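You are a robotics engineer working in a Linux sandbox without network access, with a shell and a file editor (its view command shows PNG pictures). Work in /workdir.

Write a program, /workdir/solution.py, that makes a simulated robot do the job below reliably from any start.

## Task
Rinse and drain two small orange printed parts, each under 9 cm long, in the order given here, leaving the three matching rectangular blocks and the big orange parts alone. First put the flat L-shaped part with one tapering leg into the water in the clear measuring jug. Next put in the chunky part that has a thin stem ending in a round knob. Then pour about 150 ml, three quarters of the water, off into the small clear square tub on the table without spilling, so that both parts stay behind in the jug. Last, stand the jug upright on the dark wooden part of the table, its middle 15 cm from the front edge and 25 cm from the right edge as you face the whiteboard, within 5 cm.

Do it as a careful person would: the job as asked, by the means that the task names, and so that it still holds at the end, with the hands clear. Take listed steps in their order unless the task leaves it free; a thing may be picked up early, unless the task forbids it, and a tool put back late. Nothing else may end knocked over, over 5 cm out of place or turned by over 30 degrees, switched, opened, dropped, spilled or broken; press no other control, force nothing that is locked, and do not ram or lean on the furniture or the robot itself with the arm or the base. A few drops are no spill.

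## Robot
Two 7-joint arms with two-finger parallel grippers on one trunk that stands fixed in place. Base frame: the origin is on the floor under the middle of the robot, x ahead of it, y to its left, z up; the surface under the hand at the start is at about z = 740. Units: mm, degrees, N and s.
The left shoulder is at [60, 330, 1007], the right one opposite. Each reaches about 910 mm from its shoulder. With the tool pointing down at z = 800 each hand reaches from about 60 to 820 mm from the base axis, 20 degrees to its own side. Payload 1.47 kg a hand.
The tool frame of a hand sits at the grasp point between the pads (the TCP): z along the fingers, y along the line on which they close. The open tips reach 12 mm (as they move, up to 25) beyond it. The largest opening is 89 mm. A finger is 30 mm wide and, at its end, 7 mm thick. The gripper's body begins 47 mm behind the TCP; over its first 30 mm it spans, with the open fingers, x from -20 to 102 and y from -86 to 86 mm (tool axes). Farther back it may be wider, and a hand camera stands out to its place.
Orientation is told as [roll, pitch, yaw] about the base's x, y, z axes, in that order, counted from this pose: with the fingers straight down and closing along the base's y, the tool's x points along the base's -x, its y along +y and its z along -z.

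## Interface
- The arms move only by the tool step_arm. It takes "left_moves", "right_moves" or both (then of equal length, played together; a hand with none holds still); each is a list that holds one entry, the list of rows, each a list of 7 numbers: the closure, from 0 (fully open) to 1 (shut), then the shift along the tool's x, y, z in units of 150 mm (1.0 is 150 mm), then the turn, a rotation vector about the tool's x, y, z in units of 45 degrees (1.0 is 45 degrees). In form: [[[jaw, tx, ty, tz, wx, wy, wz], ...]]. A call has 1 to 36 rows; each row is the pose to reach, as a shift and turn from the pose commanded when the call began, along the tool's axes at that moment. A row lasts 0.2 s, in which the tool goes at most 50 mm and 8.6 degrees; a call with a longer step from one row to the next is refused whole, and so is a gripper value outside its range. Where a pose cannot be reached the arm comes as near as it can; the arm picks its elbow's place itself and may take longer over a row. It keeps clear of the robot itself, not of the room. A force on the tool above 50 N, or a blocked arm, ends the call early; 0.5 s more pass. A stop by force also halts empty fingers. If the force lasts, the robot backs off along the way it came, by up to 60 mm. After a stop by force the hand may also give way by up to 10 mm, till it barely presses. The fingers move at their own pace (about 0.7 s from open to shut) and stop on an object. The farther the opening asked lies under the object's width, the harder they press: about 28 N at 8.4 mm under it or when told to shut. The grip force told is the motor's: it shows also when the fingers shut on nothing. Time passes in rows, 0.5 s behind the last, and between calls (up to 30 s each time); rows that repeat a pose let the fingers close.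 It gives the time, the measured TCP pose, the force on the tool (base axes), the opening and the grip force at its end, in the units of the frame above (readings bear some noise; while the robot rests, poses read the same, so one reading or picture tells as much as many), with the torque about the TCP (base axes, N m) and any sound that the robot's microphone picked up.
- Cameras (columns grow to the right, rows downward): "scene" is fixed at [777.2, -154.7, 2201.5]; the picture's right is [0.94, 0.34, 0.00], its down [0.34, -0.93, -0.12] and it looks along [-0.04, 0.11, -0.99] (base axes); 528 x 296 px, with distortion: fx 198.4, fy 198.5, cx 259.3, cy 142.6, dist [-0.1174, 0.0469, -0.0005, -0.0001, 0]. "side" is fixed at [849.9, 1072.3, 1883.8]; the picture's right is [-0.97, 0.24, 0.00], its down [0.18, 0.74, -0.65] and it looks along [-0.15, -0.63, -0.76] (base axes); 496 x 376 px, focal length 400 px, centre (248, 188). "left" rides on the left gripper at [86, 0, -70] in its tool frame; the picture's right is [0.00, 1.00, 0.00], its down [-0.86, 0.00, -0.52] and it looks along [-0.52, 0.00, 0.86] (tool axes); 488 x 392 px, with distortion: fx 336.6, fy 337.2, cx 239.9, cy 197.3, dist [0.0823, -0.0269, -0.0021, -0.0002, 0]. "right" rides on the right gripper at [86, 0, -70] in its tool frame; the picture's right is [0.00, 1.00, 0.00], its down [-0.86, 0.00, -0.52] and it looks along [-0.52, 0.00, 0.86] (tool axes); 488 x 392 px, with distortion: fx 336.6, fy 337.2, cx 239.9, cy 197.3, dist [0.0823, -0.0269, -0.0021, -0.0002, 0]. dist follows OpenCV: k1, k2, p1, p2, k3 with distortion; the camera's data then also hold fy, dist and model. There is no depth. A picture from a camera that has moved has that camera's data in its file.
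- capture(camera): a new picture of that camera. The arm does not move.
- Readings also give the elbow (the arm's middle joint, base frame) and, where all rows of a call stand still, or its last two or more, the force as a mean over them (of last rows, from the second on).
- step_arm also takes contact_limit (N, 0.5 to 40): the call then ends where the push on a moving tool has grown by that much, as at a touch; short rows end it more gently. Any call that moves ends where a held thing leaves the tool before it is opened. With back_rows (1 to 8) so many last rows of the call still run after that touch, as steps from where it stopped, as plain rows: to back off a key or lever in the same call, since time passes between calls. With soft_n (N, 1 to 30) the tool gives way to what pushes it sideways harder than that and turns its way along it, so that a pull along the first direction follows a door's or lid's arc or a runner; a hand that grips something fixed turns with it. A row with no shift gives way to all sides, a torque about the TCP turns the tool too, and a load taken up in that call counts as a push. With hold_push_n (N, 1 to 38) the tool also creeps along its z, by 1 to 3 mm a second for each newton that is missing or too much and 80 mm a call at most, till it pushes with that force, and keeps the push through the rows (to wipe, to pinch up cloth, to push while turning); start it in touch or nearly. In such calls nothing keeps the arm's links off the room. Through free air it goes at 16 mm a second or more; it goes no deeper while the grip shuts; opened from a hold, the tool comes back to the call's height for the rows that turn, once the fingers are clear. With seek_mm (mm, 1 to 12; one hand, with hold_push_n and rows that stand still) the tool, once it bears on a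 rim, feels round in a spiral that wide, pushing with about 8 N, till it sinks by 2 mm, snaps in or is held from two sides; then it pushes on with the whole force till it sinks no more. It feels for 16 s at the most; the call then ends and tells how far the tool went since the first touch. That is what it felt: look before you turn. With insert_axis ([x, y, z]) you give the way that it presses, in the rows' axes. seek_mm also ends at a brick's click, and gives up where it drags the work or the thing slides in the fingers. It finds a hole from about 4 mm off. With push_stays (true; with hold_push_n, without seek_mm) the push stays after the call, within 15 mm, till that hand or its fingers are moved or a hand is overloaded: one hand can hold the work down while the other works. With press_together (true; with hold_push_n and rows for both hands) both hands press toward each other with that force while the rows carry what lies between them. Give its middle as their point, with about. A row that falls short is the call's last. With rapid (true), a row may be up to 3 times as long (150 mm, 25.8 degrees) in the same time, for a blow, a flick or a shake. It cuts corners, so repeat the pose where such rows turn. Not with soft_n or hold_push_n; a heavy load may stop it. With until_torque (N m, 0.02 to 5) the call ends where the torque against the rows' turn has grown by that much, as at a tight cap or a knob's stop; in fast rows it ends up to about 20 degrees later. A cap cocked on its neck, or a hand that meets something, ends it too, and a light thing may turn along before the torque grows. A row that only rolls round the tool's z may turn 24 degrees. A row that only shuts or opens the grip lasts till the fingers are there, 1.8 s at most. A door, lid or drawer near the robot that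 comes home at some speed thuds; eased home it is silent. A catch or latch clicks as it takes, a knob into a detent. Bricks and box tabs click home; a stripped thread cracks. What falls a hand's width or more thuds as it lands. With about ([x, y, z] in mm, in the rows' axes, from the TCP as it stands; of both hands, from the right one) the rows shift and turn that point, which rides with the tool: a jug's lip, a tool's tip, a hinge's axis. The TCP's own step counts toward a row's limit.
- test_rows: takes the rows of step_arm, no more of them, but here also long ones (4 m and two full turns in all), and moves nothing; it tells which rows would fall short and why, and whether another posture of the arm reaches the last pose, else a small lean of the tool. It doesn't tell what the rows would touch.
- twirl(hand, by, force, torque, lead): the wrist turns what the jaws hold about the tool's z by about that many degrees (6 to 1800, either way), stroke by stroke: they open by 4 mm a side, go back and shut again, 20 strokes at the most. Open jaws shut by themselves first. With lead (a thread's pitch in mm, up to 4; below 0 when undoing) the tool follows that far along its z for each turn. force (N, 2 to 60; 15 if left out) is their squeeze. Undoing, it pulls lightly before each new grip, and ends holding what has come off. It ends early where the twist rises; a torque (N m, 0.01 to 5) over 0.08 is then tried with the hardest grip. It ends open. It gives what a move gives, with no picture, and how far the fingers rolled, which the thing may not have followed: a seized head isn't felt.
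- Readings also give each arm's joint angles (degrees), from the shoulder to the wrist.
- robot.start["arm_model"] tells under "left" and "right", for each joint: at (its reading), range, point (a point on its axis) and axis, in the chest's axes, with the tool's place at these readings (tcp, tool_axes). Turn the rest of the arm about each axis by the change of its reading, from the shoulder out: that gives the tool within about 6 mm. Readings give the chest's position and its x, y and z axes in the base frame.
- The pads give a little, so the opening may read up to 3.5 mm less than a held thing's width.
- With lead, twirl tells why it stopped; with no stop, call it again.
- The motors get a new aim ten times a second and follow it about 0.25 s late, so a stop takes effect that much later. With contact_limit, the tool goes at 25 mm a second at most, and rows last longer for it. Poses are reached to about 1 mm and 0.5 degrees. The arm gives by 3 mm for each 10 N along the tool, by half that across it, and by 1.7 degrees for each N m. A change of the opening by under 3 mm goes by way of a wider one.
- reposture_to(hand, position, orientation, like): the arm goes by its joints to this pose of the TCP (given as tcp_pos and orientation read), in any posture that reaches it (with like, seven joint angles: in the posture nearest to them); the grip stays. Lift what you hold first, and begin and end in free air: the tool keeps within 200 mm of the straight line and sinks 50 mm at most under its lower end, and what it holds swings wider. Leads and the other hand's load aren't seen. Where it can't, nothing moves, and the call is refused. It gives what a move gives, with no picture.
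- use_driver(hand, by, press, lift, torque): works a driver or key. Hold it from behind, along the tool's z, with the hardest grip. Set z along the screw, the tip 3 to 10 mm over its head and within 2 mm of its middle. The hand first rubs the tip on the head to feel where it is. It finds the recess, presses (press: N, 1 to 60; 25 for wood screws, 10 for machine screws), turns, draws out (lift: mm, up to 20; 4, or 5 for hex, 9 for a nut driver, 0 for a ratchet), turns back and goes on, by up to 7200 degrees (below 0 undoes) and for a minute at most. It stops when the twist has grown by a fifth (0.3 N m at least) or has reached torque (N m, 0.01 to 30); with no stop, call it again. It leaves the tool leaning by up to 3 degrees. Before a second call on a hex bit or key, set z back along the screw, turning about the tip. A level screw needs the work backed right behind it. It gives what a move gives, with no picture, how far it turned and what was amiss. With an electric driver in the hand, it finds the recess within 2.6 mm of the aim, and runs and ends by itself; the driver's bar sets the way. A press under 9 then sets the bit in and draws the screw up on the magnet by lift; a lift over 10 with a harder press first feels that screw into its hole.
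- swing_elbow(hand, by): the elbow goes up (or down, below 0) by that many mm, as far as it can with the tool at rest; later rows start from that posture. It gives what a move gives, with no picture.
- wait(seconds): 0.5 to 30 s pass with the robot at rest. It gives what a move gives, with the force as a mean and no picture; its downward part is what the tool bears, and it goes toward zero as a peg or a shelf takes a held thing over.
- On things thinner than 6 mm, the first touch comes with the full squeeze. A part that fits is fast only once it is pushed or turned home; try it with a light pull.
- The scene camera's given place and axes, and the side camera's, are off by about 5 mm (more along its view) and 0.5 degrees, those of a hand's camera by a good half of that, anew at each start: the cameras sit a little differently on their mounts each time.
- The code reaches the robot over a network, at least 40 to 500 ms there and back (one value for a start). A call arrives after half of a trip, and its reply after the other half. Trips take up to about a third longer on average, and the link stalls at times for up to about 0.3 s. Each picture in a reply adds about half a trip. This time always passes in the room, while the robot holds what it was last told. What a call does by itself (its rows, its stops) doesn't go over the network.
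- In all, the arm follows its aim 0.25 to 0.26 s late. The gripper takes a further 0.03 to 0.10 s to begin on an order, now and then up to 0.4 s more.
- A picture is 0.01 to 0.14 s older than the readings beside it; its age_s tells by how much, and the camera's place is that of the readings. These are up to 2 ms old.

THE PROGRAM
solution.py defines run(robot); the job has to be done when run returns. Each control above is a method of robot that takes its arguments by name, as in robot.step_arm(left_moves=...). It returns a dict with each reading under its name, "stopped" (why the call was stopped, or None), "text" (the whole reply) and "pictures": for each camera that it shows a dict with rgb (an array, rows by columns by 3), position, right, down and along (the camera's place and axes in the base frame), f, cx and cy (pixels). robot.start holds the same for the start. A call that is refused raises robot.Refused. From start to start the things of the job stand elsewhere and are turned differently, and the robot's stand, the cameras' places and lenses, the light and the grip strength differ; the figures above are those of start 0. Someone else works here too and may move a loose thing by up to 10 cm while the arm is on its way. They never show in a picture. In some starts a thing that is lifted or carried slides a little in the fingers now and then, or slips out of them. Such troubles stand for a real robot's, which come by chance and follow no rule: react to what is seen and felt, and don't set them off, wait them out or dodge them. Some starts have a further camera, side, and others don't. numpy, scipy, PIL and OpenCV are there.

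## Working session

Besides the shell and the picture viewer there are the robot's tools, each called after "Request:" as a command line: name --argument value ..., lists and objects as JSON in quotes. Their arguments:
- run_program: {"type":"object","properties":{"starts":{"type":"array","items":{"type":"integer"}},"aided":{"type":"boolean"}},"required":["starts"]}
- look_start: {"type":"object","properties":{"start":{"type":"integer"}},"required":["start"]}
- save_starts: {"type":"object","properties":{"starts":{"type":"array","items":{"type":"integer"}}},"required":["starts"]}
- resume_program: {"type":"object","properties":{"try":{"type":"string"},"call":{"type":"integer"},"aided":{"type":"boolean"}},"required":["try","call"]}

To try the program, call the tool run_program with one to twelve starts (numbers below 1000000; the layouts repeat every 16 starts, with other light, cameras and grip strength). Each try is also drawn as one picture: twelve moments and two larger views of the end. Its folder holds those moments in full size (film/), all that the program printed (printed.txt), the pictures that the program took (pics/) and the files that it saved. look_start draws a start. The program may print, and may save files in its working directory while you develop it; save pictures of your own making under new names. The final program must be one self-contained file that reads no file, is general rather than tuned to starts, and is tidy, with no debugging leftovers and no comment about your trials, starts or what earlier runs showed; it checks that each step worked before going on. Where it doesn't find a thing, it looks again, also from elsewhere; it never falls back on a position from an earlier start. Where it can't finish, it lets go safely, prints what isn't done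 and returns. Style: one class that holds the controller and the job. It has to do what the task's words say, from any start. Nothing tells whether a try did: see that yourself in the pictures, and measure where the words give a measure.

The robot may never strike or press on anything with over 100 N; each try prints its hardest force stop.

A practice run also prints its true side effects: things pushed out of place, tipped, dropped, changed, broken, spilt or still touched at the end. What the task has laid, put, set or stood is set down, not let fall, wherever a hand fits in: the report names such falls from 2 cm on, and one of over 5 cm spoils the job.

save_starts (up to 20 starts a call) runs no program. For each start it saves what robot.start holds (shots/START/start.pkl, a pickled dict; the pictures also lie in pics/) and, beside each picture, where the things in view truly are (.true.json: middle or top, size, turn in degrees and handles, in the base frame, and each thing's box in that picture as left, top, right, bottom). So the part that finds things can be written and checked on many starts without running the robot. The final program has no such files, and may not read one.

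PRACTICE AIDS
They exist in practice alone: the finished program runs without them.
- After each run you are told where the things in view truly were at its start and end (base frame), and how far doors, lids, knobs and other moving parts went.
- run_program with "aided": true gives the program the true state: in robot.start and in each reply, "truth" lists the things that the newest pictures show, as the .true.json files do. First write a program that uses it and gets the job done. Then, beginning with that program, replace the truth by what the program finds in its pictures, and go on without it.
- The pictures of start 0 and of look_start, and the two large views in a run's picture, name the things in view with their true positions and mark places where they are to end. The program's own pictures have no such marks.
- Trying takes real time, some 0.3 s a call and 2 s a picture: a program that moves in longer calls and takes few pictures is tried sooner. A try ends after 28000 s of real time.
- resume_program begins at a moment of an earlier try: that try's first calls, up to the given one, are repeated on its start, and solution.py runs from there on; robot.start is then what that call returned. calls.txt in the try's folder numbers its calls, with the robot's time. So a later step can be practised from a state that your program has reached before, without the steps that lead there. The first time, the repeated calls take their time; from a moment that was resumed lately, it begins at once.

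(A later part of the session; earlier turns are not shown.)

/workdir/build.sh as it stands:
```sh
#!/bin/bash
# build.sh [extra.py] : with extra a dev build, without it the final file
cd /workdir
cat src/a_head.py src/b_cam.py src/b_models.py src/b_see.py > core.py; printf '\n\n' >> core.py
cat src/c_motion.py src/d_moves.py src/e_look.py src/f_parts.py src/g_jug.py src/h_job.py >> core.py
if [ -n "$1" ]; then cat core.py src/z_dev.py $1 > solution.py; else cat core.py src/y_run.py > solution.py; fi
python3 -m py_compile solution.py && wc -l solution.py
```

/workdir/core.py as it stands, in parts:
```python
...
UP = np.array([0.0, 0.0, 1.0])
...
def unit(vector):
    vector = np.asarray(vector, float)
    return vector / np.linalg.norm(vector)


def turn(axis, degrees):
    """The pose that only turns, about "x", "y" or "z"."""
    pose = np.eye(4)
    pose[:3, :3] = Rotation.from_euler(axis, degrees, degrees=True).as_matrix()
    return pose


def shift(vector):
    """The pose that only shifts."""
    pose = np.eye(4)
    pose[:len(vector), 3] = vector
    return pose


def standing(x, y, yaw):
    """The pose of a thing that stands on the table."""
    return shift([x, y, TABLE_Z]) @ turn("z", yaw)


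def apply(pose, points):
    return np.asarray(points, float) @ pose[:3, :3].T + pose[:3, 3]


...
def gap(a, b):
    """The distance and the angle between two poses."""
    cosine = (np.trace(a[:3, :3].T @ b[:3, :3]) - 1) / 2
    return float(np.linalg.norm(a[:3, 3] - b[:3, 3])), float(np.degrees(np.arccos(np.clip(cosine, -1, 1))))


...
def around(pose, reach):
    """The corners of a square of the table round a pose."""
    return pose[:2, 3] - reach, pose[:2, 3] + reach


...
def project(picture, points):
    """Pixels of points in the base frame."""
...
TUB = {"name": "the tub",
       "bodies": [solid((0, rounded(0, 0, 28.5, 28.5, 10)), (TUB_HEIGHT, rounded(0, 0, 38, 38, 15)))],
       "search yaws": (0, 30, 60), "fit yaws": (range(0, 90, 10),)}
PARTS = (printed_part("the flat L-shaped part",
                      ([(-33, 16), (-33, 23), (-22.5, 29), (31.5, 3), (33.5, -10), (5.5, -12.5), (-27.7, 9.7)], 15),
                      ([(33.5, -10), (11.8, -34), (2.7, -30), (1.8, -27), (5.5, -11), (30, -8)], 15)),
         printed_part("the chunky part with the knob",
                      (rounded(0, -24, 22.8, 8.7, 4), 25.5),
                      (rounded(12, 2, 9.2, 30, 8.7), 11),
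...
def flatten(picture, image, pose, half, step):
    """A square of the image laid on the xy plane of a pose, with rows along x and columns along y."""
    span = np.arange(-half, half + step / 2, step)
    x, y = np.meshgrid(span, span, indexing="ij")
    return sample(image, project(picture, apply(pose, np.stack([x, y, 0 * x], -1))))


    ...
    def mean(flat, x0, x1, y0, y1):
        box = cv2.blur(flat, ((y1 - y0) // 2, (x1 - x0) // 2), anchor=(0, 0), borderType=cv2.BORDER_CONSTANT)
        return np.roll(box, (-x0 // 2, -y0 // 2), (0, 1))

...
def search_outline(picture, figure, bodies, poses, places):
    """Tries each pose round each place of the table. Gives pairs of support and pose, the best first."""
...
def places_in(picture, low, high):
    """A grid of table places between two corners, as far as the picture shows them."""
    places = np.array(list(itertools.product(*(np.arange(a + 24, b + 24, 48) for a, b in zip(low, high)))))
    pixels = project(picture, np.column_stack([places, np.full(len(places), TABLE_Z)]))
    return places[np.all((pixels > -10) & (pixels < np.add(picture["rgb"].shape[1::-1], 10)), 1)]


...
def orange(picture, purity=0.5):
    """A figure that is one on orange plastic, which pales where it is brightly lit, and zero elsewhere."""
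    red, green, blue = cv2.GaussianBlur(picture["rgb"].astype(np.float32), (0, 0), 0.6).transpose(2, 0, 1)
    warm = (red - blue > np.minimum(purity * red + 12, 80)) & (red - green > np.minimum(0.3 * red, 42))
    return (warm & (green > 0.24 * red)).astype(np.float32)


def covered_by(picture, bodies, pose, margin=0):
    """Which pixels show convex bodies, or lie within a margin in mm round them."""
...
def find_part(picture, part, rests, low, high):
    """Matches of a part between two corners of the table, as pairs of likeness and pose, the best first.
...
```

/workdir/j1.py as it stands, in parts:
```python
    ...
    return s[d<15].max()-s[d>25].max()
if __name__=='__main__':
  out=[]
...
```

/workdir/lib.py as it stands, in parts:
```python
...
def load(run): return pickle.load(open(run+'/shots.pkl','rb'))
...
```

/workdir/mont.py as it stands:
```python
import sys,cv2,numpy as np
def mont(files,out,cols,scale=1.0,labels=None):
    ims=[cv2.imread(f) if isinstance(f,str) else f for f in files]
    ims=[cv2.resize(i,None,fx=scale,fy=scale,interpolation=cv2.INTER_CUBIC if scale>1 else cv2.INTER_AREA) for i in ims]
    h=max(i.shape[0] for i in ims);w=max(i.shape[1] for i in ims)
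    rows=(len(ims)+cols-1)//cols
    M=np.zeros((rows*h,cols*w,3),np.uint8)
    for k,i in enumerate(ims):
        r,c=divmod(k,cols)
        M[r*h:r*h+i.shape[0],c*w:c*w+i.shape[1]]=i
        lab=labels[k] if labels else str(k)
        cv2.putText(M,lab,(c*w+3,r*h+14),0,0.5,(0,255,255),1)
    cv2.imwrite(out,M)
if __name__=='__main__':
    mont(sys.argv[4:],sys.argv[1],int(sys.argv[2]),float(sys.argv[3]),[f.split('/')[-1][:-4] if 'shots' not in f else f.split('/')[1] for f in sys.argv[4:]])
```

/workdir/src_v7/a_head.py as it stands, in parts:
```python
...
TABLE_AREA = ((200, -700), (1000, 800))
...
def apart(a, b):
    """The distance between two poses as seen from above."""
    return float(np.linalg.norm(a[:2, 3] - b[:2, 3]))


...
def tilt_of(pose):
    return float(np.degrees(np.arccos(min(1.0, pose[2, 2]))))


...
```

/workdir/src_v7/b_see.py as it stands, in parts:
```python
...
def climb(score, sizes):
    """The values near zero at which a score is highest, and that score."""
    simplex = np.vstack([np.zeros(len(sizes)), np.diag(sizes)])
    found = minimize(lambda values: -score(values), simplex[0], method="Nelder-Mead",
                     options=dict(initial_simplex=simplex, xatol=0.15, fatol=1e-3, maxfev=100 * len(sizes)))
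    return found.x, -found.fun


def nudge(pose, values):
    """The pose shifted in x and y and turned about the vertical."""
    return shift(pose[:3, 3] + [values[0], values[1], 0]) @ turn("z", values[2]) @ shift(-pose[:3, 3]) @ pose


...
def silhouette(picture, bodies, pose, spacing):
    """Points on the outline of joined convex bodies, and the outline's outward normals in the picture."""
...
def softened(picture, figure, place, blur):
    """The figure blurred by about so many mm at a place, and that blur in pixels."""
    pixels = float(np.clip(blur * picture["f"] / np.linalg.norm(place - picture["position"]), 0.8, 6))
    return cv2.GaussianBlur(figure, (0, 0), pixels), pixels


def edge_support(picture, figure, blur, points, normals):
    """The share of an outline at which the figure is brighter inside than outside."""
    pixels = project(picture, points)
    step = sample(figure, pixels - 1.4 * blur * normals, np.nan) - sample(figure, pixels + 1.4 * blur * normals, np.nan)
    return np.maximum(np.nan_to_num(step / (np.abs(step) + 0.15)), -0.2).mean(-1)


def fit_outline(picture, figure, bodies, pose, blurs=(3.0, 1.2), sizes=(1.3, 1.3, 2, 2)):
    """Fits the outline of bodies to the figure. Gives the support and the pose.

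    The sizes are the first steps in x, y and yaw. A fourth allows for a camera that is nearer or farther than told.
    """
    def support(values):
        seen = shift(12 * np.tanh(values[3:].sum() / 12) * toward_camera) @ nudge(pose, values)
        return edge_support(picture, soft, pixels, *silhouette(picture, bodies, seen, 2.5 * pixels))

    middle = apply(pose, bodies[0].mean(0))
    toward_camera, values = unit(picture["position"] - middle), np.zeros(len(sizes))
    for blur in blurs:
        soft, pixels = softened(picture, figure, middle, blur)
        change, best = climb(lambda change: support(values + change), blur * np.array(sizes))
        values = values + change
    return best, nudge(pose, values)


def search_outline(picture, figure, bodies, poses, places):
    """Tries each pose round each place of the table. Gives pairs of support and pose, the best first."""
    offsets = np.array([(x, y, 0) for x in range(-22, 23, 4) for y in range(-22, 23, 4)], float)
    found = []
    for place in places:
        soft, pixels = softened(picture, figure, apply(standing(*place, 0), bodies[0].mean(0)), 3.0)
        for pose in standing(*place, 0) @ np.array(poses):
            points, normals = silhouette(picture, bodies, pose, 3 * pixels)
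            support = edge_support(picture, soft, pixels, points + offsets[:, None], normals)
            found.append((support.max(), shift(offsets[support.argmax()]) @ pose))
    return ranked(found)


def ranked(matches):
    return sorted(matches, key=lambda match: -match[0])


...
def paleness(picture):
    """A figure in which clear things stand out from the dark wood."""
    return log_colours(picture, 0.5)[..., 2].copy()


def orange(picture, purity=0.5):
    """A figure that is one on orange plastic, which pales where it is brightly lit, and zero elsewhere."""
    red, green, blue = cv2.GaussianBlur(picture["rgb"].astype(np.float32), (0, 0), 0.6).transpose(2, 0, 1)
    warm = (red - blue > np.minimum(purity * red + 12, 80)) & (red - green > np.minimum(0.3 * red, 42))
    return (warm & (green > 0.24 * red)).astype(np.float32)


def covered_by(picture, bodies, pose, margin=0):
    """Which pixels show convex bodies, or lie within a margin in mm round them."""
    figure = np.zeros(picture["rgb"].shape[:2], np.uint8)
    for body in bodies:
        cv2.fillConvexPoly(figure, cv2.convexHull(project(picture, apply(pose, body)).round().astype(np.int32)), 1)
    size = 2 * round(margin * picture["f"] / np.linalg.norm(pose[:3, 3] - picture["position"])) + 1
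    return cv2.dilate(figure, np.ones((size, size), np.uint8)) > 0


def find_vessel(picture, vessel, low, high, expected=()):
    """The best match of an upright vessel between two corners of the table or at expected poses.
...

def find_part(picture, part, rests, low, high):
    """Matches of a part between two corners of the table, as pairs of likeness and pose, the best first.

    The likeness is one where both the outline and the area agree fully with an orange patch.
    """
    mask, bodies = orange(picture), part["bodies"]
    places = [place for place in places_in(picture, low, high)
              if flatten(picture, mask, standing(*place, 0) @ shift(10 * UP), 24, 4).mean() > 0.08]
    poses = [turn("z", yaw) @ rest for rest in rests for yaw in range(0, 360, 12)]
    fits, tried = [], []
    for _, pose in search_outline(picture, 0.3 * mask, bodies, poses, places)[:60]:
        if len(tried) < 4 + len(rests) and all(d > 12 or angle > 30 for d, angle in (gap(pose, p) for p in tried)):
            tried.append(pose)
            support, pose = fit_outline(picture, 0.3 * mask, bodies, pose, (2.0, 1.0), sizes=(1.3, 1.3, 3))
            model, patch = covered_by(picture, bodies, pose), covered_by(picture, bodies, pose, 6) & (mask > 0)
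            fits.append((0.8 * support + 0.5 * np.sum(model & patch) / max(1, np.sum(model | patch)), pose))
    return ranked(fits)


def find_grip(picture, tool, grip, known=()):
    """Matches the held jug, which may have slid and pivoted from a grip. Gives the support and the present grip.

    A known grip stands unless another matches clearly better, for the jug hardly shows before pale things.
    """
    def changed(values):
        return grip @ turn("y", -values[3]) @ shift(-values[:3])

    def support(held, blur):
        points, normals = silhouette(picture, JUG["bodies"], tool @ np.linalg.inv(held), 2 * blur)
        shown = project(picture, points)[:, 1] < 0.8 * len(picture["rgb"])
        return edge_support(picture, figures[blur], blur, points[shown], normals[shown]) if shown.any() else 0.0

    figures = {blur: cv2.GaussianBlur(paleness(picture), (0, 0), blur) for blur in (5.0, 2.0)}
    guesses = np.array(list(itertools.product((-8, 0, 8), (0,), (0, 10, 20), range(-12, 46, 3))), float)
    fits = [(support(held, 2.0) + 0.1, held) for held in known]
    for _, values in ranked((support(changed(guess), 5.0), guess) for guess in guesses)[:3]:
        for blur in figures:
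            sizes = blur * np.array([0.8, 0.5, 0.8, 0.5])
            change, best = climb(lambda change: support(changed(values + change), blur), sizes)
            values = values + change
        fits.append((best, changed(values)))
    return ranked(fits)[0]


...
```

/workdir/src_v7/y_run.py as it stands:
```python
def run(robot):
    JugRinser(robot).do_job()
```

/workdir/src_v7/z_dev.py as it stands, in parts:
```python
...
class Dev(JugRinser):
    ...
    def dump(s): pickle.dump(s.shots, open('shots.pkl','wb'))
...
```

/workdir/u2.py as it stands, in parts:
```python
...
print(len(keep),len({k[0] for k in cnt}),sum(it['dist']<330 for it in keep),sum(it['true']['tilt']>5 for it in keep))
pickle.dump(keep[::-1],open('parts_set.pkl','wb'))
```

```bash
cd /workdir && awk '{printf "%s:%d:%s ",$1,$2,substr($4,1,3)}' runs/032_start85/calls.txt; echo; cat > u3.py <<'EOF'
import sys,glob,cv2
from mont import mont
fs=[f for f in sorted(glob.glob(f'runs/{sys.argv[1]}/pics/*t.png')) if int(sys.argv[2])<=int(f.split('/')[-1][:3])<=int(sys.argv[3])]
mont([cv2.imread(f) for f in fs],'v/s.png',int(sys.argv[4]),float(sys.argv[5]),[f.split('/')[-1][:5] for f in fs])
EOF
python3 u3.py 032_start85 1 400 9 0.36
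```

```text
1:3:rep 2:7:rep 3:8:cap 4:12:ste 5:13:cap 6:17:ste 7:17:cap 8:21:ste 9:21:cap 10:24:rep 11:24:cap 12:30:ste 13:38:ste 14:38:cap 15:40:ste 16:46:ste 17:47:ste 18:49:ste 19:52:ste 20:53:ste 21:55:ste 22:59:ste 23:59:cap 24:65:ste 25:72:ste 26:73:cap 27:75:ste 28:80:ste 29:82:ste 30:84:ste 31:87:ste 32:90:ste 33:93:ste 34:93:cap 35:102:ste 36:102:cap 37:104:ste 38:107:ste 39:108:ste 40:110:ste 41:113:ste 42:114:cap 43:117:rep 44:120:rep 45:121:cap 46:127:rep 47:132:ste 48:137:ste 49:137:cap 50:139:ste 51:144:ste 52:146:ste 53:149:ste 54:151:ste 55:154:ste 56:157:ste 57:157:cap 58:165:ste 59:166:cap 60:168:ste 61:171:ste 62:172:ste 63:174:ste 64:177:ste 65:177:cap 66:182:ste 67:182:cap 68:184:ste 69:185:cap 70:189:rep 71:189:cap 72:193:ste 73:194:cap 74:201:ste 75:201:cap 76:202:cap 77:203:cap 78:206:rep 79:211:ste 80:211:cap 81:214:ste 82:218:ste 83:219:ste 84:220:cap 85:223:ste 86:225:wai 87:228:ste 88:228:cap 89:229:cap 90:230:cap 91:231:cap 92:236:ste 93:236:cap 94:237:cap 95:238:cap 96:243:ste 97:264:wai 98:265:cap 99:266:cap 100:266:cap 101:271:ste 102:274:ste 103:275:cap 104:276:cap 105:276:cap 106:277:cap 107:282:ste 108:282:cap 109:284:cap 110:284:cap 111:289:ste 112:290:cap 113:290:cap 114:291:cap 115:296:ste 116:299:ste 117:300:cap 118:300:cap 119:301:cap 120:302:cap 121:306:ste 122:307:cap 123:311:ste 124:311:cap 125:317:ste 126:317:cap 127:320:ste 128:320:cap 129:324:ste 130:325:ste 131:328:ste 132:329:ste 133:332:ste 134:334:rep 135:334:cap 136:338:ste 137:338:cap 138:342:cap 139:343:cap 140:344:cap 141:346:rep 142:351:ste 143:352:cap 144:354:ste 145:359:ste 146:360:ste 147:360:cap 148:364:ste 149:366:wai 150:369:ste 151:369:cap 152:370:cap 153:371:cap 154:372:cap 155:376:ste 156:376:cap 157:377:cap 158:378:cap 159:383:ste 160:384:cap 161:384:cap 162:385:cap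 163:391:ste 164:397:ste 165:399:wai 166:412:wai 167:413:cap 168:417:ste 169:420:wai 170:433:wai 171:433:cap 172:437:ste 173:440:wai 174:453:wai 175:453:cap 176:457:ste 177:460:wai 178:473:wai 179:480:ste 180:484:ste 181:485:cap 182:490:ste 183:491:cap 184:494:ste 185:494:cap 186:498:ste 187:500:ste 188:503:ste 189:504:ste 190:506:ste 191:509:ste 192:509:cap 193:514:rep 194:517:rep 195:521:ste 196:522:cap 197:524:ste 198:529:ste 199:531:ste 200:531:cap 201:534:ste 202:537:wai 203:539:ste 204:543:ste 205:544:cap 206:549:ste 207:549:cap 208:553:ste 209:553:cap 210:557:ste 211:559:ste 212:561:ste 213:563:ste 214:565:ste 215:568:ste 216:569:cap 217:574:ste 218:574:cap 219:577:rep 
```

View /workdir/v/s.png

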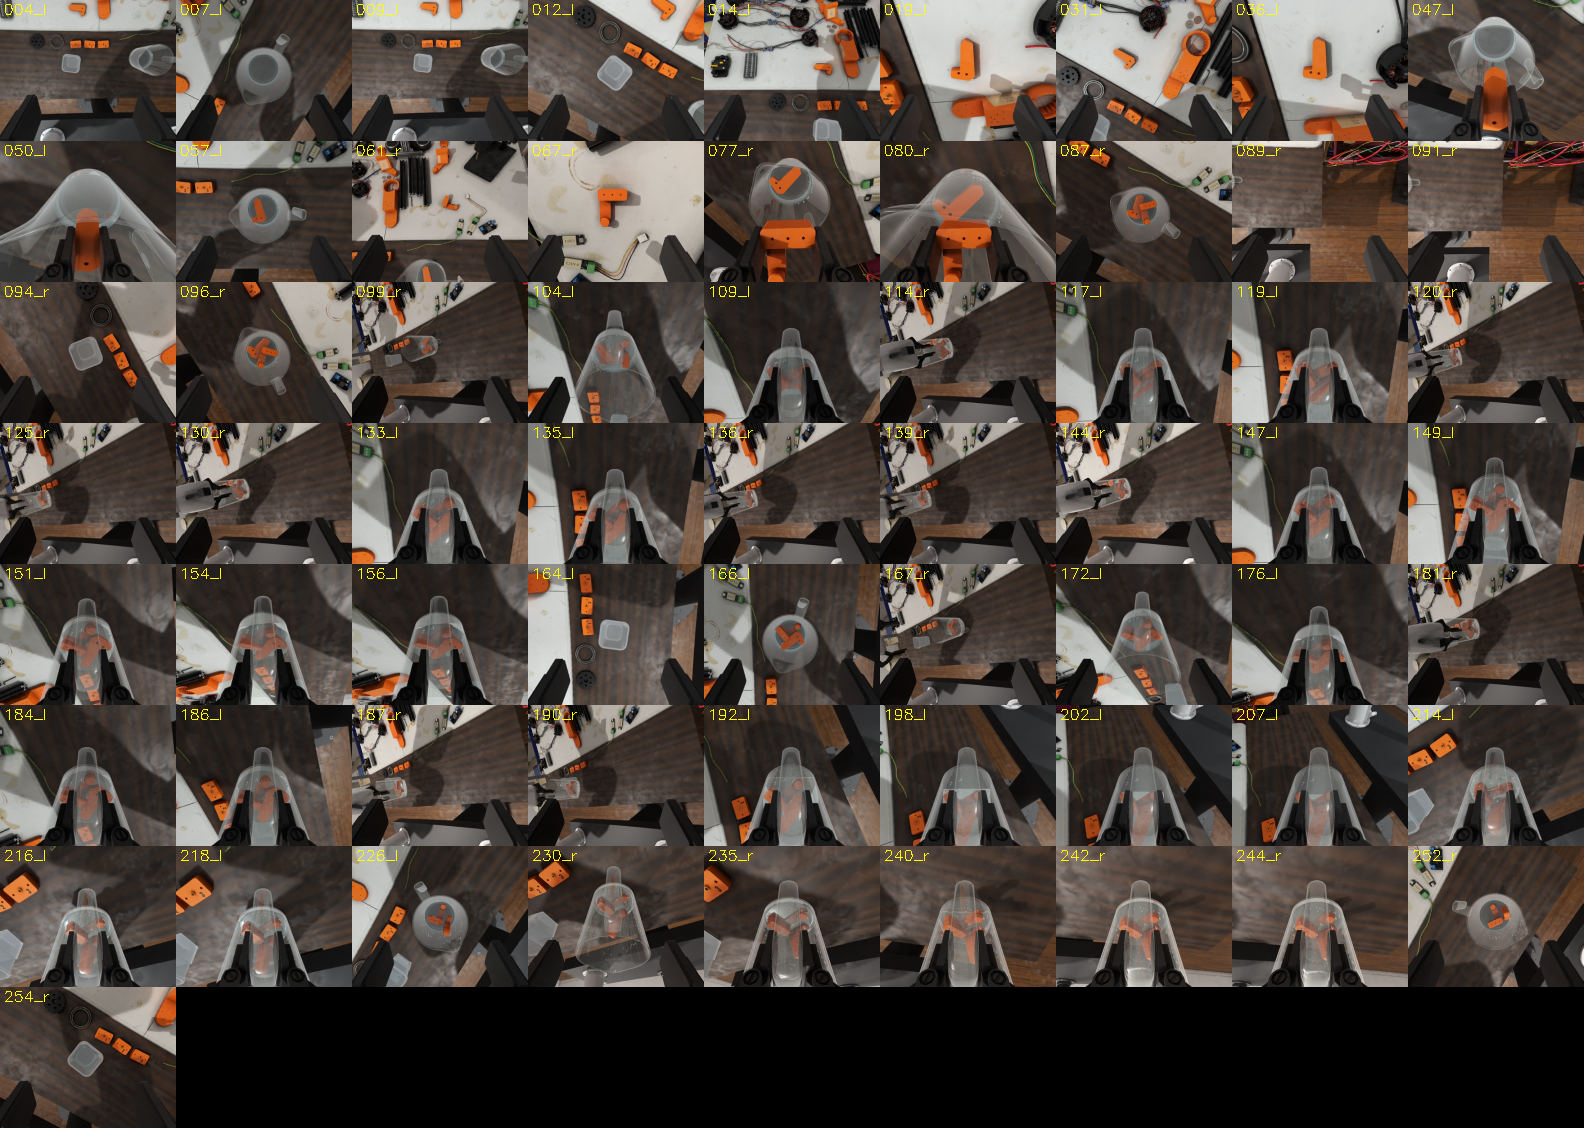

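```bash
cd /workdir && cat > u4.py <<'EOF'
import pickle,sys,numpy as np,cv2,core,time
from core import *
from multiprocessing import Pool
cv2.setNumThreads(1)
def candidates(p,part,rests,low,high):
    mask,bodies=orange(p),part['bodies']
    places=[pl for pl in places_in(p,low,high) if flatten(p,mask,standing(*pl,0)@shift(10*UP),24,4).mean()>0.08]
    poses=[turn('z',y)@r for r in rests for y in range(0,360,12)]
    tried=[]
    for _,pose in search_outline(p,0.3*mask,bodies,poses,places)[:60]:
        if len(tried)<4+len(rests) and all(d>12 or a>30 for d,a in (gap(pose,q) for q in tried)): tried.append(pose)
    return tried
D=pickle.load(open('parts_set.pkl','rb'))
def job(n):
    it=D[n]; p=it['pic']; part=PARTS[it['k']]; near=standing(*it['true']['centre'][:2],0)
    m=find_part(p,part,part['rests'][:None if it['true']['tilt']>5 else 1],*around(near,40))
    if not m: return None
    pose=m[0][1]; inside=cv2.erode(covered_by(p,part['bodies'],pose).astype(np.uint8),np.ones((3,3)))>0
    rgb=cv2.GaussianBlur(p['rgb'].astype(np.float32),(0,0),0.6)[inside]; sat=(rgb[:,0]-rgb[:,2])/(rgb[:,0]+10)
    return m[0][0],pose,np.percentile(sat,[10,50,90])
if __name__=='__main__':
    with Pool(2) as P: R=P.map(job,range(len(D)),4)
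    for it,r in zip(D,R): it['base']=r
    pickle.dump(D,open('parts_set.pkl','wb'))
    L=np.array([r[0] if r else 0 for r in R]); print(np.percentile(L,[0,2,5,10,25,50,75]).round(3))
    for n in np.argsort(L)[:30]: print(n,D[n]['name'],'LT'[D[n]['k']],int(D[n]['dist']),D[n]['true']['tilt'],'%.2f'%L[n],R[n] and R[n][2].round(2))
    S=np.array([r[2] for r in R if r]); print(np.percentile(S,[0,2,5,10,25,50,75],axis=0).round(2))
    tiles=[]
    for n in np.argsort(L)[:24]:
        it=D[n];p=it['pic'];u=project(p,np.array(it['true']['centre']));r=55*p['f']/it['dist']
        M=np.array([[64/r,0,64-u[0]*64/r],[0,64/r,64-u[1]*64/r]])
        a=cv2.warpAffine(p['rgb'][...,::-1].copy(),M,(128,128)); b=cv2.cvtColor(cv2.warpAffine((orange(p)*255).astype(np.uint8),M,(128,128)),8)
        cv2.putText(a,str(n),(2,12),0,0.4,(255,0,0)); tiles.append(np.vstack([a,b]))
    cv2.imwrite('v/s.png',np.vstack([np.hstack(tiles[:12]),np.hstack(tiles[12:])]))
EOF
time OMP_NUM_THREADS=1 OPENBLAS_NUM_THREADS=1 python3 u4.py
```

```text
[0.302 0.806 0.862 0.883 0.915 0.935 0.952]
156 022_start34:30 L 609 0 0.30 [0.15 0.35 0.47]
93 016_start19:5 T 424 0 0.31 [-0.05  0.08  0.56]
90 016_start16:7 T 342 0 0.45 [0.2  0.45 0.76]
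91 016_start16:9 T 342 0 0.55 [0.26 0.47 0.78]
155 020_start35:18 L 611 0 0.63 [0.37 0.6  0.79]
297 032_start87:020 L 213 0 0.67 [0.74 0.8  0.83]
298 032_start87:071 L 207 0 0.80 [0.77 0.8  0.82]
322 032_start91:014 L 494 0 0.81 [0.67 0.71 0.71]
302 032_start87:129 L 534 0 0.81 [0.72 0.79 0.8 ]
318 032_start90:018 L 213 0 0.84 [0.75 0.78 0.79]
305 032_start87:136 L 604 0 0.84 [0.71 0.78 0.79]
300 032_start87:108 L 589 0 0.85 [0.71 0.82 0.83]
296 032_start86:048 T 209 0 0.85 [0.78 0.81 0.82]
299 032_start87:105 L 604 0 0.85 [0.71 0.78 0.79]
0 009_start8:8 T 571 0 0.86 [0.66 0.78 0.83]
141 019_start34:9 T 530 0 0.86 [0.75 0.8  0.87]
186 024_start40:9 T 570 0 0.86 [0.74 0.82 0.88]
95 017_start11:2 L 614 0 0.86 [0.69 0.74 0.75]
38 012_start13:10 T 199 0 0.86 [0.56 0.74 0.79]
92 016_start19:1 T 437 0 0.86 [0.64 0.76 0.8 ]
310 032_start88:059 T 570 0 0.87 [0.73 0.81 0.85]
94 017_start11:0 L 614 0 0.87 [0.7  0.78 0.79]
122 019_start29:10 T 199 0 0.87 [0.63 0.75 0.79]
54 012_start8:11 T 570 0 0.87 [0.69 0.79 0.84]
321 032_start91:009 L 615 0 0.87 [0.62 0.66 0.67]
97 018_start25:4 L 522 0 0.88 [0.73 0.78 0.8 ]
191 028_start24:9 T 570 0 0.88 [0.69 0.79 0.85]
98 018_start25:5 L 214 0 0.88 [0.65 0.69 0.74]
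314 032_start89:041 T 433 0 0.88 [0.63 0.79 0.82]
133 019_start32:10 T 207 0 0.88 [0.78 0.82 0.84]
[[-0.05  0.08  0.47]
 [ 0.47  0.57  0.65]
 [ 0.56  0.65  0.69]
 [ 0.6   0.67  0.71]
 [ 0.65  0.73  0.76]
 [ 0.69  0.78  0.81]
 [ 0.72  0.8   0.84]]
real	1m6.280s
user	2m8.756s
sys	0m1.163s
```

View /workdir/v/s.png

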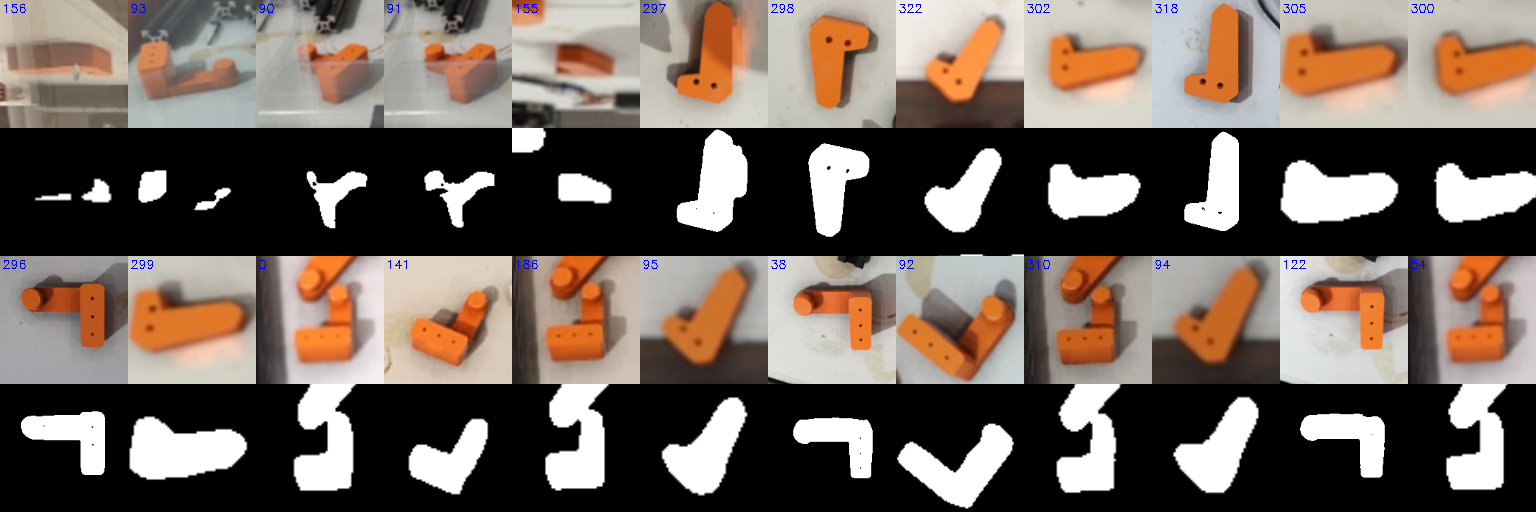

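```bash
cd /workdir && cat > u5.py <<'EOF'
from u4 import *
def rich(p,t):
    red,green,blue=cv2.GaussianBlur(p["rgb"].astype(np.float32),(0,0),0.6).transpose(2,0,1)
    return orange(p)*(red-blue>t*(red+10))
def rel(p,share):
    red,green,blue=cv2.GaussianBlur(p["rgb"].astype(np.float32),(0,0),0.6).transpose(2,0,1)
    m=orange(p); sat=(red-blue)/(red+10)
    return m*(sat>share*np.median(sat[m>0]))
def like(p,mask,bodies,pose,dof):
    s,pose=fit_outline(p,0.3*mask,bodies,pose,(2.0,1.0),sizes=(1.3,1.3,3,2)[:dof])
    model,patch=covered_by(p,bodies,pose),covered_by(p,bodies,pose,6)&(mask>0)
    return 0.8*s+0.5*np.sum(model&patch)/max(1,np.sum(model|patch)),pose
def job(n):
    it=D[n]; p=it['pic']; part=PARTS[it['k']]; near=standing(*it['true']['centre'][:2],0)
    masks=[orange(p),rich(p,0.62).astype(np.float32),rel(p,0.8).astype(np.float32),rel(p,0.88).astype(np.float32)]
    pos=[like(p,m,part['bodies'],it['base'][1],dof) for m in masks for dof in (3,4)]
    neg=[]
    if n%3==0:
        for k,q in enumerate(PARTS):
            for c in candidates(p,q,q['rests'][:None if n%2 else 1],*TABLE_AREA):
                if k==it['k'] and apart(c,near)<30: continue
                if like(p,masks[0],q['bodies'],c,3)[0]<0.6: continue
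                r=[like(p,m,q['bodies'],c,dof) for m in masks for dof in (3,4)]
                neg.append((k,r[0][1],[x[0] for x in r]))
    return pos,neg
if __name__=='__main__':
    ok=[n for n in range(len(D)) if D[n]['base'] and D[n]['base'][0]>0.65]
    with Pool(2) as P: R=P.map(job,ok,2)
    pickle.dump((ok,R),open('u5.pkl','wb'))
    A=np.array([[x[0] for x in r[0]] for r in R]); np.set_printoptions(precision=3,suppress=True,linewidth=170)
    print(np.percentile(A,[0,1,2,5,10,25,50],axis=0))
    for n,a in zip(ok,A):
        if a[0]<0.862: print(n,D[n]['name'],a)
EOF
time OMP_NUM_THREADS=1 OPENBLAS_NUM_THREADS=1 timeout 570 python3 u5.py
```

```text
[[0.666 0.764 0.11  0.116 0.55  0.564 0.223 0.228]
 [0.819 0.867 0.354 0.383 0.714 0.762 0.504 0.529]
 [0.848 0.871 0.372 0.42  0.744 0.784 0.58  0.606]
 [0.865 0.886 0.634 0.662 0.764 0.811 0.61  0.651]
 [0.888 0.909 0.705 0.75  0.793 0.828 0.643 0.683]
 [0.914 0.929 0.806 0.83  0.837 0.858 0.716 0.757]
 [0.935 0.945 0.876 0.888 0.887 0.897 0.782 0.818]]
0 009_start8:8 [0.856 0.867 0.782 0.81  0.833 0.844 0.777 0.806]
38 012_start13:10 [0.86  0.878 0.76  0.811 0.782 0.819 0.718 0.793]
95 017_start11:2 [0.861 0.882 0.814 0.819 0.827 0.827 0.755 0.78 ]
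141 019_start34:9 [0.859 0.897 0.915 0.916 0.917 0.917 0.887 0.888]
186 024_start40:9 [0.858 0.873 0.853 0.859 0.853 0.859 0.811 0.823]
296 032_start86:048 [0.851 0.935 0.877 0.941 0.888 0.943 0.918 0.944]
297 032_start87:020 [0.666 0.764 0.75  0.827 0.757 0.839 0.812 0.871]
298 032_start87:071 [0.783 0.913 0.919 0.947 0.934 0.953 0.949 0.949]
299 032_start87:105 [0.847 0.87  0.893 0.915 0.893 0.915 0.791 0.824]
300 032_start87:108 [0.849 0.878 0.898 0.92  0.897 0.919 0.799 0.845]
302 032_start87:129 [0.812 0.846 0.895 0.898 0.883 0.892 0.775 0.807]
305 032_start87:136 [0.837 0.867 0.902 0.917 0.904 0.918 0.793 0.83 ]
310 032_start88:059 [0.86  0.867 0.847 0.858 0.84  0.859 0.794 0.822]
318 032_start90:018 [0.839 0.934 0.888 0.943 0.888 0.943 0.916 0.934]
322 032_start91:014 [0.807 0.854 0.808 0.816 0.824 0.828 0.773 0.797]
real	7m22.662s
user	14m25.382s
sys	0m2.290s
```

```bash
cd /workdir && cat > u6.py <<'EOF'
from u4 import *
ok,R=pickle.load(open('u5.pkl','rb')); np.set_printoptions(precision=3,suppress=True,linewidth=170)
A=np.array([[x[0] for x in r[0]] for r in R]); N=[(n,*x) for n,r in zip(ok,R) for x in r[1]]
# drop "negatives" that are the true other part
import glob,json
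def truth(n):
    name=D[n]['name']; run,i=name.split(':')
    if run.startswith('032'):
        T={}
        for f in glob.glob(f"shots/{run.split('start')[1]}/pics/*.true.json"):
            for t in json.load(open(f))['things']: T[t['name']]=t
        return T
    if run not in C: C[run]=[s.get('truth') for s in pickle.load(open(f'runs/{run}/shots.pkl','rb'))]
    return {t['name']:t for t in (C[run][0] or [])+C[run][int(i)]}
C={}; NM=['printed gripper finger','printed pivot arm']
N=[x for x in N if NM[x[1]] not in truth(x[0]) or apart(x[2],standing(*truth(x[0])[NM[x[1]]]['centre'][:2],0))>30]
B=np.array([x[3] for x in N]); print(len(B))
for nm,cols in (('base',[0]),('4dof',[1]),('base+rich',[0,2]),('4dof+rich',[1,3]),('4dof+rel.8',[1,5]),('4dof+rel.88',[1,7])):
    print(nm,'pos',np.sort(A[:,cols].max(1))[[0,1,2,3,6,16,32]],'neg',np.sort(B[:,cols].max(1))[::-1][:10])
tiles=[]
for j in np.argsort(-B[:,[1,5]].max(1))[:12]:
    n,k,pose,v=N[j]; p=D[n]['pic']; d=np.linalg.norm(pose[:3,3]-p['position']); print(D[n]['name'],'LT'[k],int(d),int(tilt_of(pose)),np.array(v))
    u=project(p,pose[:3,3]);r=55*p['f']/d
    M=np.array([[64/r,0,64-u[0]*64/r],[0,64/r,64-u[1]*64/r]])
    a=cv2.warpAffine(p['rgb'][...,::-1].copy(),M,(128,128))
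    for q in project(p,silhouette(p,PARTS[k]['bodies'],pose,3)[0]): cv2.circle(a,tuple(int(v) for v in M@[*q,1]),1,(0,255,0),-1)
    tiles.append(a)
cv2.imwrite('v/s.png',np.hstack(tiles))
E=np.array([[np.linalg.norm(x[1][:2,3]-D[n]['true']['centre'][:2]) for x in r[0]] for n,r in zip(ok,R) if D[n]['dist']<330 and D[n]['true']['tilt']<5 and D[n]['k']==0])
print(np.percentile(E,[5,50,95],axis=0))
print(np.percentile([gap(r[0][0][1],r[0][1][1])[0] for r in R],[50,90,100]))
EOF
python3 u6.py
```

```text
610
base pos [0.666 0.783 0.807 0.812 0.847 0.865 0.888] neg [0.849 0.802 0.785 0.782 0.773 0.772 0.767 0.766 0.766 0.765]
4dof pos [0.764 0.846 0.854 0.867 0.87  0.886 0.909] neg [0.897 0.8   0.785 0.785 0.784 0.781 0.777 0.777 0.772 0.767]
base+rich pos [0.75  0.808 0.856 0.858 0.861 0.88  0.9  ] neg [0.912 0.802 0.785 0.782 0.78  0.775 0.773 0.772 0.772 0.767]
4dof+rich pos [0.827 0.854 0.867 0.867 0.873 0.895 0.912] neg [0.926 0.8   0.785 0.785 0.784 0.781 0.779 0.777 0.777 0.777]
4dof+rel.8 pos [0.839 0.854 0.867 0.867 0.873 0.895 0.911] neg [0.927 0.8   0.789 0.785 0.784 0.781 0.78  0.78  0.778 0.777]
4dof+rel.88 pos [0.846 0.854 0.867 0.867 0.871 0.886 0.909] neg [0.897 0.8   0.8   0.793 0.787 0.785 0.785 0.784 0.781 0.781]
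032_start84:040 L 396 0 [0.849 0.897 0.912 0.926 0.913 0.927 0.891 0.893]
032_start91:044 L 517 0 [0.802 0.8   0.52  0.516 0.541 0.55  0.485 0.475]
010_start15:8 L 570 0 [0.785 0.785 0.714 0.732 0.783 0.789 0.748 0.762]
019_start32:2 L 636 90 [0.764 0.785 0.714 0.726 0.705 0.728 0.637 0.662]
010_start15:8 L 730 90 [0.782 0.784 0.736 0.737 0.748 0.741 0.763 0.758]
032_start87:136 L 548 0 [0.762 0.781 0.72  0.742 0.72  0.742 0.652 0.671]
019_start30:2 L 659 90 [0.748 0.754 0.78  0.779 0.776 0.78  0.78  0.781]
010_start14:4 L 661 90 [0.739 0.748 0.767 0.774 0.778 0.78  0.77  0.776]
029_start65:12 L 190 90 [0.722 0.753 0.739 0.776 0.74  0.778 0.744 0.762]
010_start12:8 L 549 0 [0.762 0.777 0.714 0.727 0.738 0.738 0.67  0.685]
019_start33:13 L 213 180 [0.736 0.777 0.704 0.75  0.704 0.751 0.661 0.709]
019_start29:4 L 600 0 [0.752 0.754 0.772 0.774 0.781 0.774 0.745 0.754]
[[2.273 2.074 1.659 1.956 1.597 1.651 1.622 1.803]
 [5.024 5.071 4.884 5.245 5.233 5.251 4.97  5.416]
 [7.685 7.505 7.582 9.048 7.823 8.152 7.724 8.779]]
[0.262 0.603 2.733]
```

View /workdir/v/s.png

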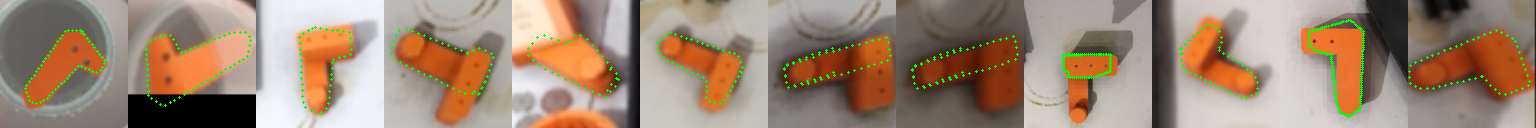

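```bash
cd /workdir && python3 - <<'EOF'
p='src/b_see.py'; s=open(p).read()
old=s[s.index('def find_part('):s.index('def find_grip(')]
new='''def match_part(picture, mask, bodies, pose):
    """Fits bodies to a patch of a mask. Gives the likeness, which is one if outline and area agree, and the pose."""
    support, pose = fit_outline(picture, 0.3 * mask, bodies, pose, (2.0, 1.0), yaw_step=3)
    model, patch = covered_by(picture, bodies, pose), covered_by(picture, bodies, pose, 6) & (mask > 0)
    return 0.8 * support + 0.5 * np.sum(model & patch) / max(1, np.sum(model | patch)), pose


def find_part(picture, part, rests, low, high):
    """Matches of a part between two corners of the table, as pairs of likeness and pose, the best first."""
    mask, deep, bodies = orange(picture), deep_orange(picture), part["bodies"]
    places = [place for place in places_in(picture, low, high)
              if flatten(picture, mask, standing(*place, 0) @ shift(10 * UP), 24, 4).mean() > 0.08]
    poses = [turn("z", yaw) @ rest for rest in rests for yaw in range(0, 360, 12)]
    fits, tried = [], []
    for _, pose in search_outline(picture, 0.3 * mask, bodies, poses, places)[:60]:
        if len(tried) < 4 + len(rests) and all(d > 12 or angle > 30 for d, angle in (gap(pose, p) for p in tried)):
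            tried.append(pose)
            likeness, pose = match_part(picture, mask, bodies, pose)
            fits += [(likeness, pose), match_part(picture, deep, bodies, pose)]
    return ranked(fits)


'''
s=s.replace(old,new)
old=s[s.index('def orange('):s.index('def covered_by(')]
new='''def channels(picture):
    return cv2.GaussianBlur(picture["rgb"].astype(np.float32), (0, 0), 0.6).transpose(2, 0, 1)


def orange(picture, purity=0.5):
    """A figure that is one on orange plastic, which pales where it is brightly lit, and zero elsewhere."""
    red, green, blue = channels(picture)
    warm = (red - blue > np.minimum(purity * red + 12, 80)) & (red - green > np.minimum(0.3 * red, 42))
    return (warm & (green > 0.24 * red)).astype(np.float32)


def deep_orange(picture):
    """The orange figure without its paler places, such as the glow that a part casts on a white ground."""
    red, _, blue = channels(picture)
    figure, depth = orange(picture), (red - blue) / (red + 10)
    return figure * (depth > 0.84 * np.median(depth[figure > 0])) if figure.any() else figure


'''
s=s.replace(old,new)
old=s[s.index('def fit_outline('):s.index('def search_outline(')]
new='''def fit_outline(picture, figure, bodies, pose, blurs=(3.0, 1.2), yaw_step=2):
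    """Fits the outline of bodies to the figure. Gives the support and the pose.

    The fit shifts and turns them on the table, and allows for a camera that is a little nearer or farther than told.
    """
    def support(values):
        seen = shift(12 * np.tanh(values[3] / 12) * toward_camera) @ nudge(pose, values)
        return edge_support(picture, soft, pixels, *silhouette(picture, bodies, seen, 2.5 * pixels))

    middle = apply(pose, bodies[0].mean(0))
    toward_camera, values = unit(picture["position"] - middle), np.zeros(4)
    for blur in blurs:
        soft, pixels = softened(picture, figure, middle, blur)
        change, best = climb(lambda change: support(values + change), blur * np.array([1.3, 1.3, yaw_step, 2]))
        values = values + change
    return best, nudge(pose, values)


'''
s=s.replace(old,new)
open(p,'w').write(s)
EOF
./build.sh; cat > u7.py <<'EOF'
import sys,glob,cv2,numpy as np,json
from g1 import load
import core as S
run=sys.argv[1]; tub=S.standing(*map(float,sys.argv[2:5])); tiles=[]
for i in sys.argv[5].split(','):
    f=glob.glob(f'runs/{run}/pics/{int(i):03d}_*.png')[0]; p=load(f)
    sup,pose=S.find_vessel(p,S.TUB,*S.around(tub,130),[tub]); s2,p2=S.fit_outline(p,S.paleness(p),S.TUB['bodies'],tub)
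    print(f.split('/')[-1],'best %.2f d %.0f | at place %.2f d %.0f'%(sup,S.apart(pose,tub),s2,S.apart(p2,tub)))
    u=S.project(p,tub[:3,3]+[0,0,40]); r=170*p['f']/np.linalg.norm(tub[:3,3]-p['position'])
    M=np.array([[125/r,0,125-u[0]*125/r],[0,125/r,125-u[1]*125/r]])
    a=cv2.warpAffine(p['rgb'][...,::-1].copy(),M,(250,250))
    for q in S.project(p,S.silhouette(p,S.TUB['bodies'],pose,3)[0]): cv2.circle(a,tuple(int(v) for v in M@[*q,1]),1,(0,255,0),-1)
    tiles.append(a)
while len(tiles)%6: tiles.append(0*tiles[0])
cv2.imwrite('v/s.png',np.vstack([np.hstack(tiles[i:i+6]) for i in range(0,len(tiles),6)]))
EOF
python3 u7.py 032_start85 467 218 82 99,100,101,114,115,116,120,121,122,125,126,127,136,137,138,187,188,189; for s in 81 82 83 84 86 88 89 90 91 92; do echo $s $(ls runs/032_start$s/pics/*_scene.png | wc -l) $(grep -c wait runs/032_start$s/calls.txt); done
```

```text
1298 solution.py
099_right.png best 0.79 d 15 | at place 0.79 d 15
100_scene.png best 0.82 d 9 | at place 0.82 d 9
101_side.png best 0.83 d 14 | at place 0.40 d 8
114_right.png best 0.43 d 71 | at place 0.23 d 16
115_scene.png best 0.80 d 9 | at place 0.80 d 9
116_side.png best 0.55 d 16 | at place 0.41 d 18
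120_right.png best 0.42 d 49 | at place 0.29 d 18
121_scene.png best 0.80 d 9 | at place 0.80 d 9
81 5 10
82 3 10
83 3 10
84 3 10
86 3 8
88 3 8
89 6 15
90 3 14
91 5 10
92 4 10Traceback (most recent call last):
  File "/workdir/u7.py", line 6, in <module>
    f=glob.glob(f'runs/{run}/pics/{int(i):03d}_*.png')[0]; p=load(f)
      ~~~~~~~~~~~~~~~~~~~~~~~~~~~~~~~~~~~~~~~~~~~~~~~~^^^
IndexError: list index out of range
```

View /workdir/v/s.png

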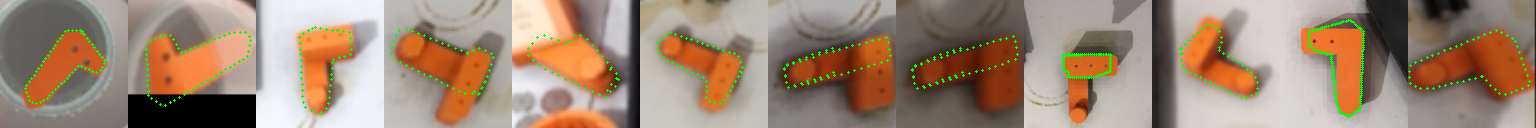

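```bash
cd /workdir && python3 u7.py 032_start85 467 218 82 120,121,125,126,127,136,137,138,187,188,190,191
```

```text
120_right.png best 0.42 d 49 | at place 0.29 d 18
121_scene.png best 0.80 d 9 | at place 0.80 d 9
125_right.png best 0.38 d 38 | at place 0.22 d 7
126_scene.png best 0.57 d 59 | at place 0.50 d 12
127_side.png best 0.49 d 96 | at place 0.21 d 13
136_right.png best 0.44 d 50 | at place 0.27 d 16
137_scene.png best 0.80 d 9 | at place 0.80 d 9Traceback (most recent call last):
  File "/workdir/u7.py", line 6, in <module>
    f=glob.glob(f'runs/{run}/pics/{int(i):03d}_*.png')[0]; p=load(f)
      ~~~~~~~~~~~~~~~~~~~~~~~~~~~~~~~~~~~~~~~~~~~~~~~~^^^
IndexError: list index out of range
```

View /workdir/v/s.png

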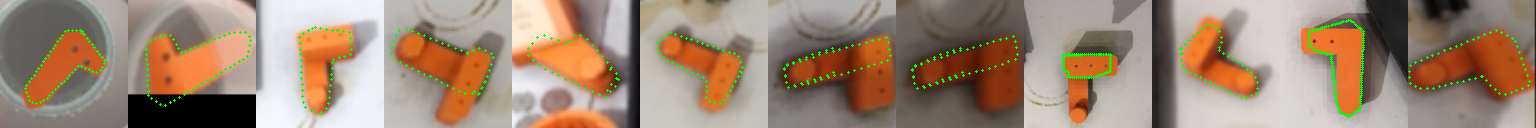

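```bash
cd /workdir && python3 u7.py 032_start85 467 218 82 120,121,125,126,127,187,188,190,191 | tail -4
```

```text
187_right.png best 0.54 d 176 | at place 0.51 d 17
188_scene.png best 0.80 d 9 | at place 0.80 d 9
190_right.png best 0.46 d 13 | at place 0.46 d 13
191_scene.png best 0.58 d 10 | at place 0.58 d 10
```

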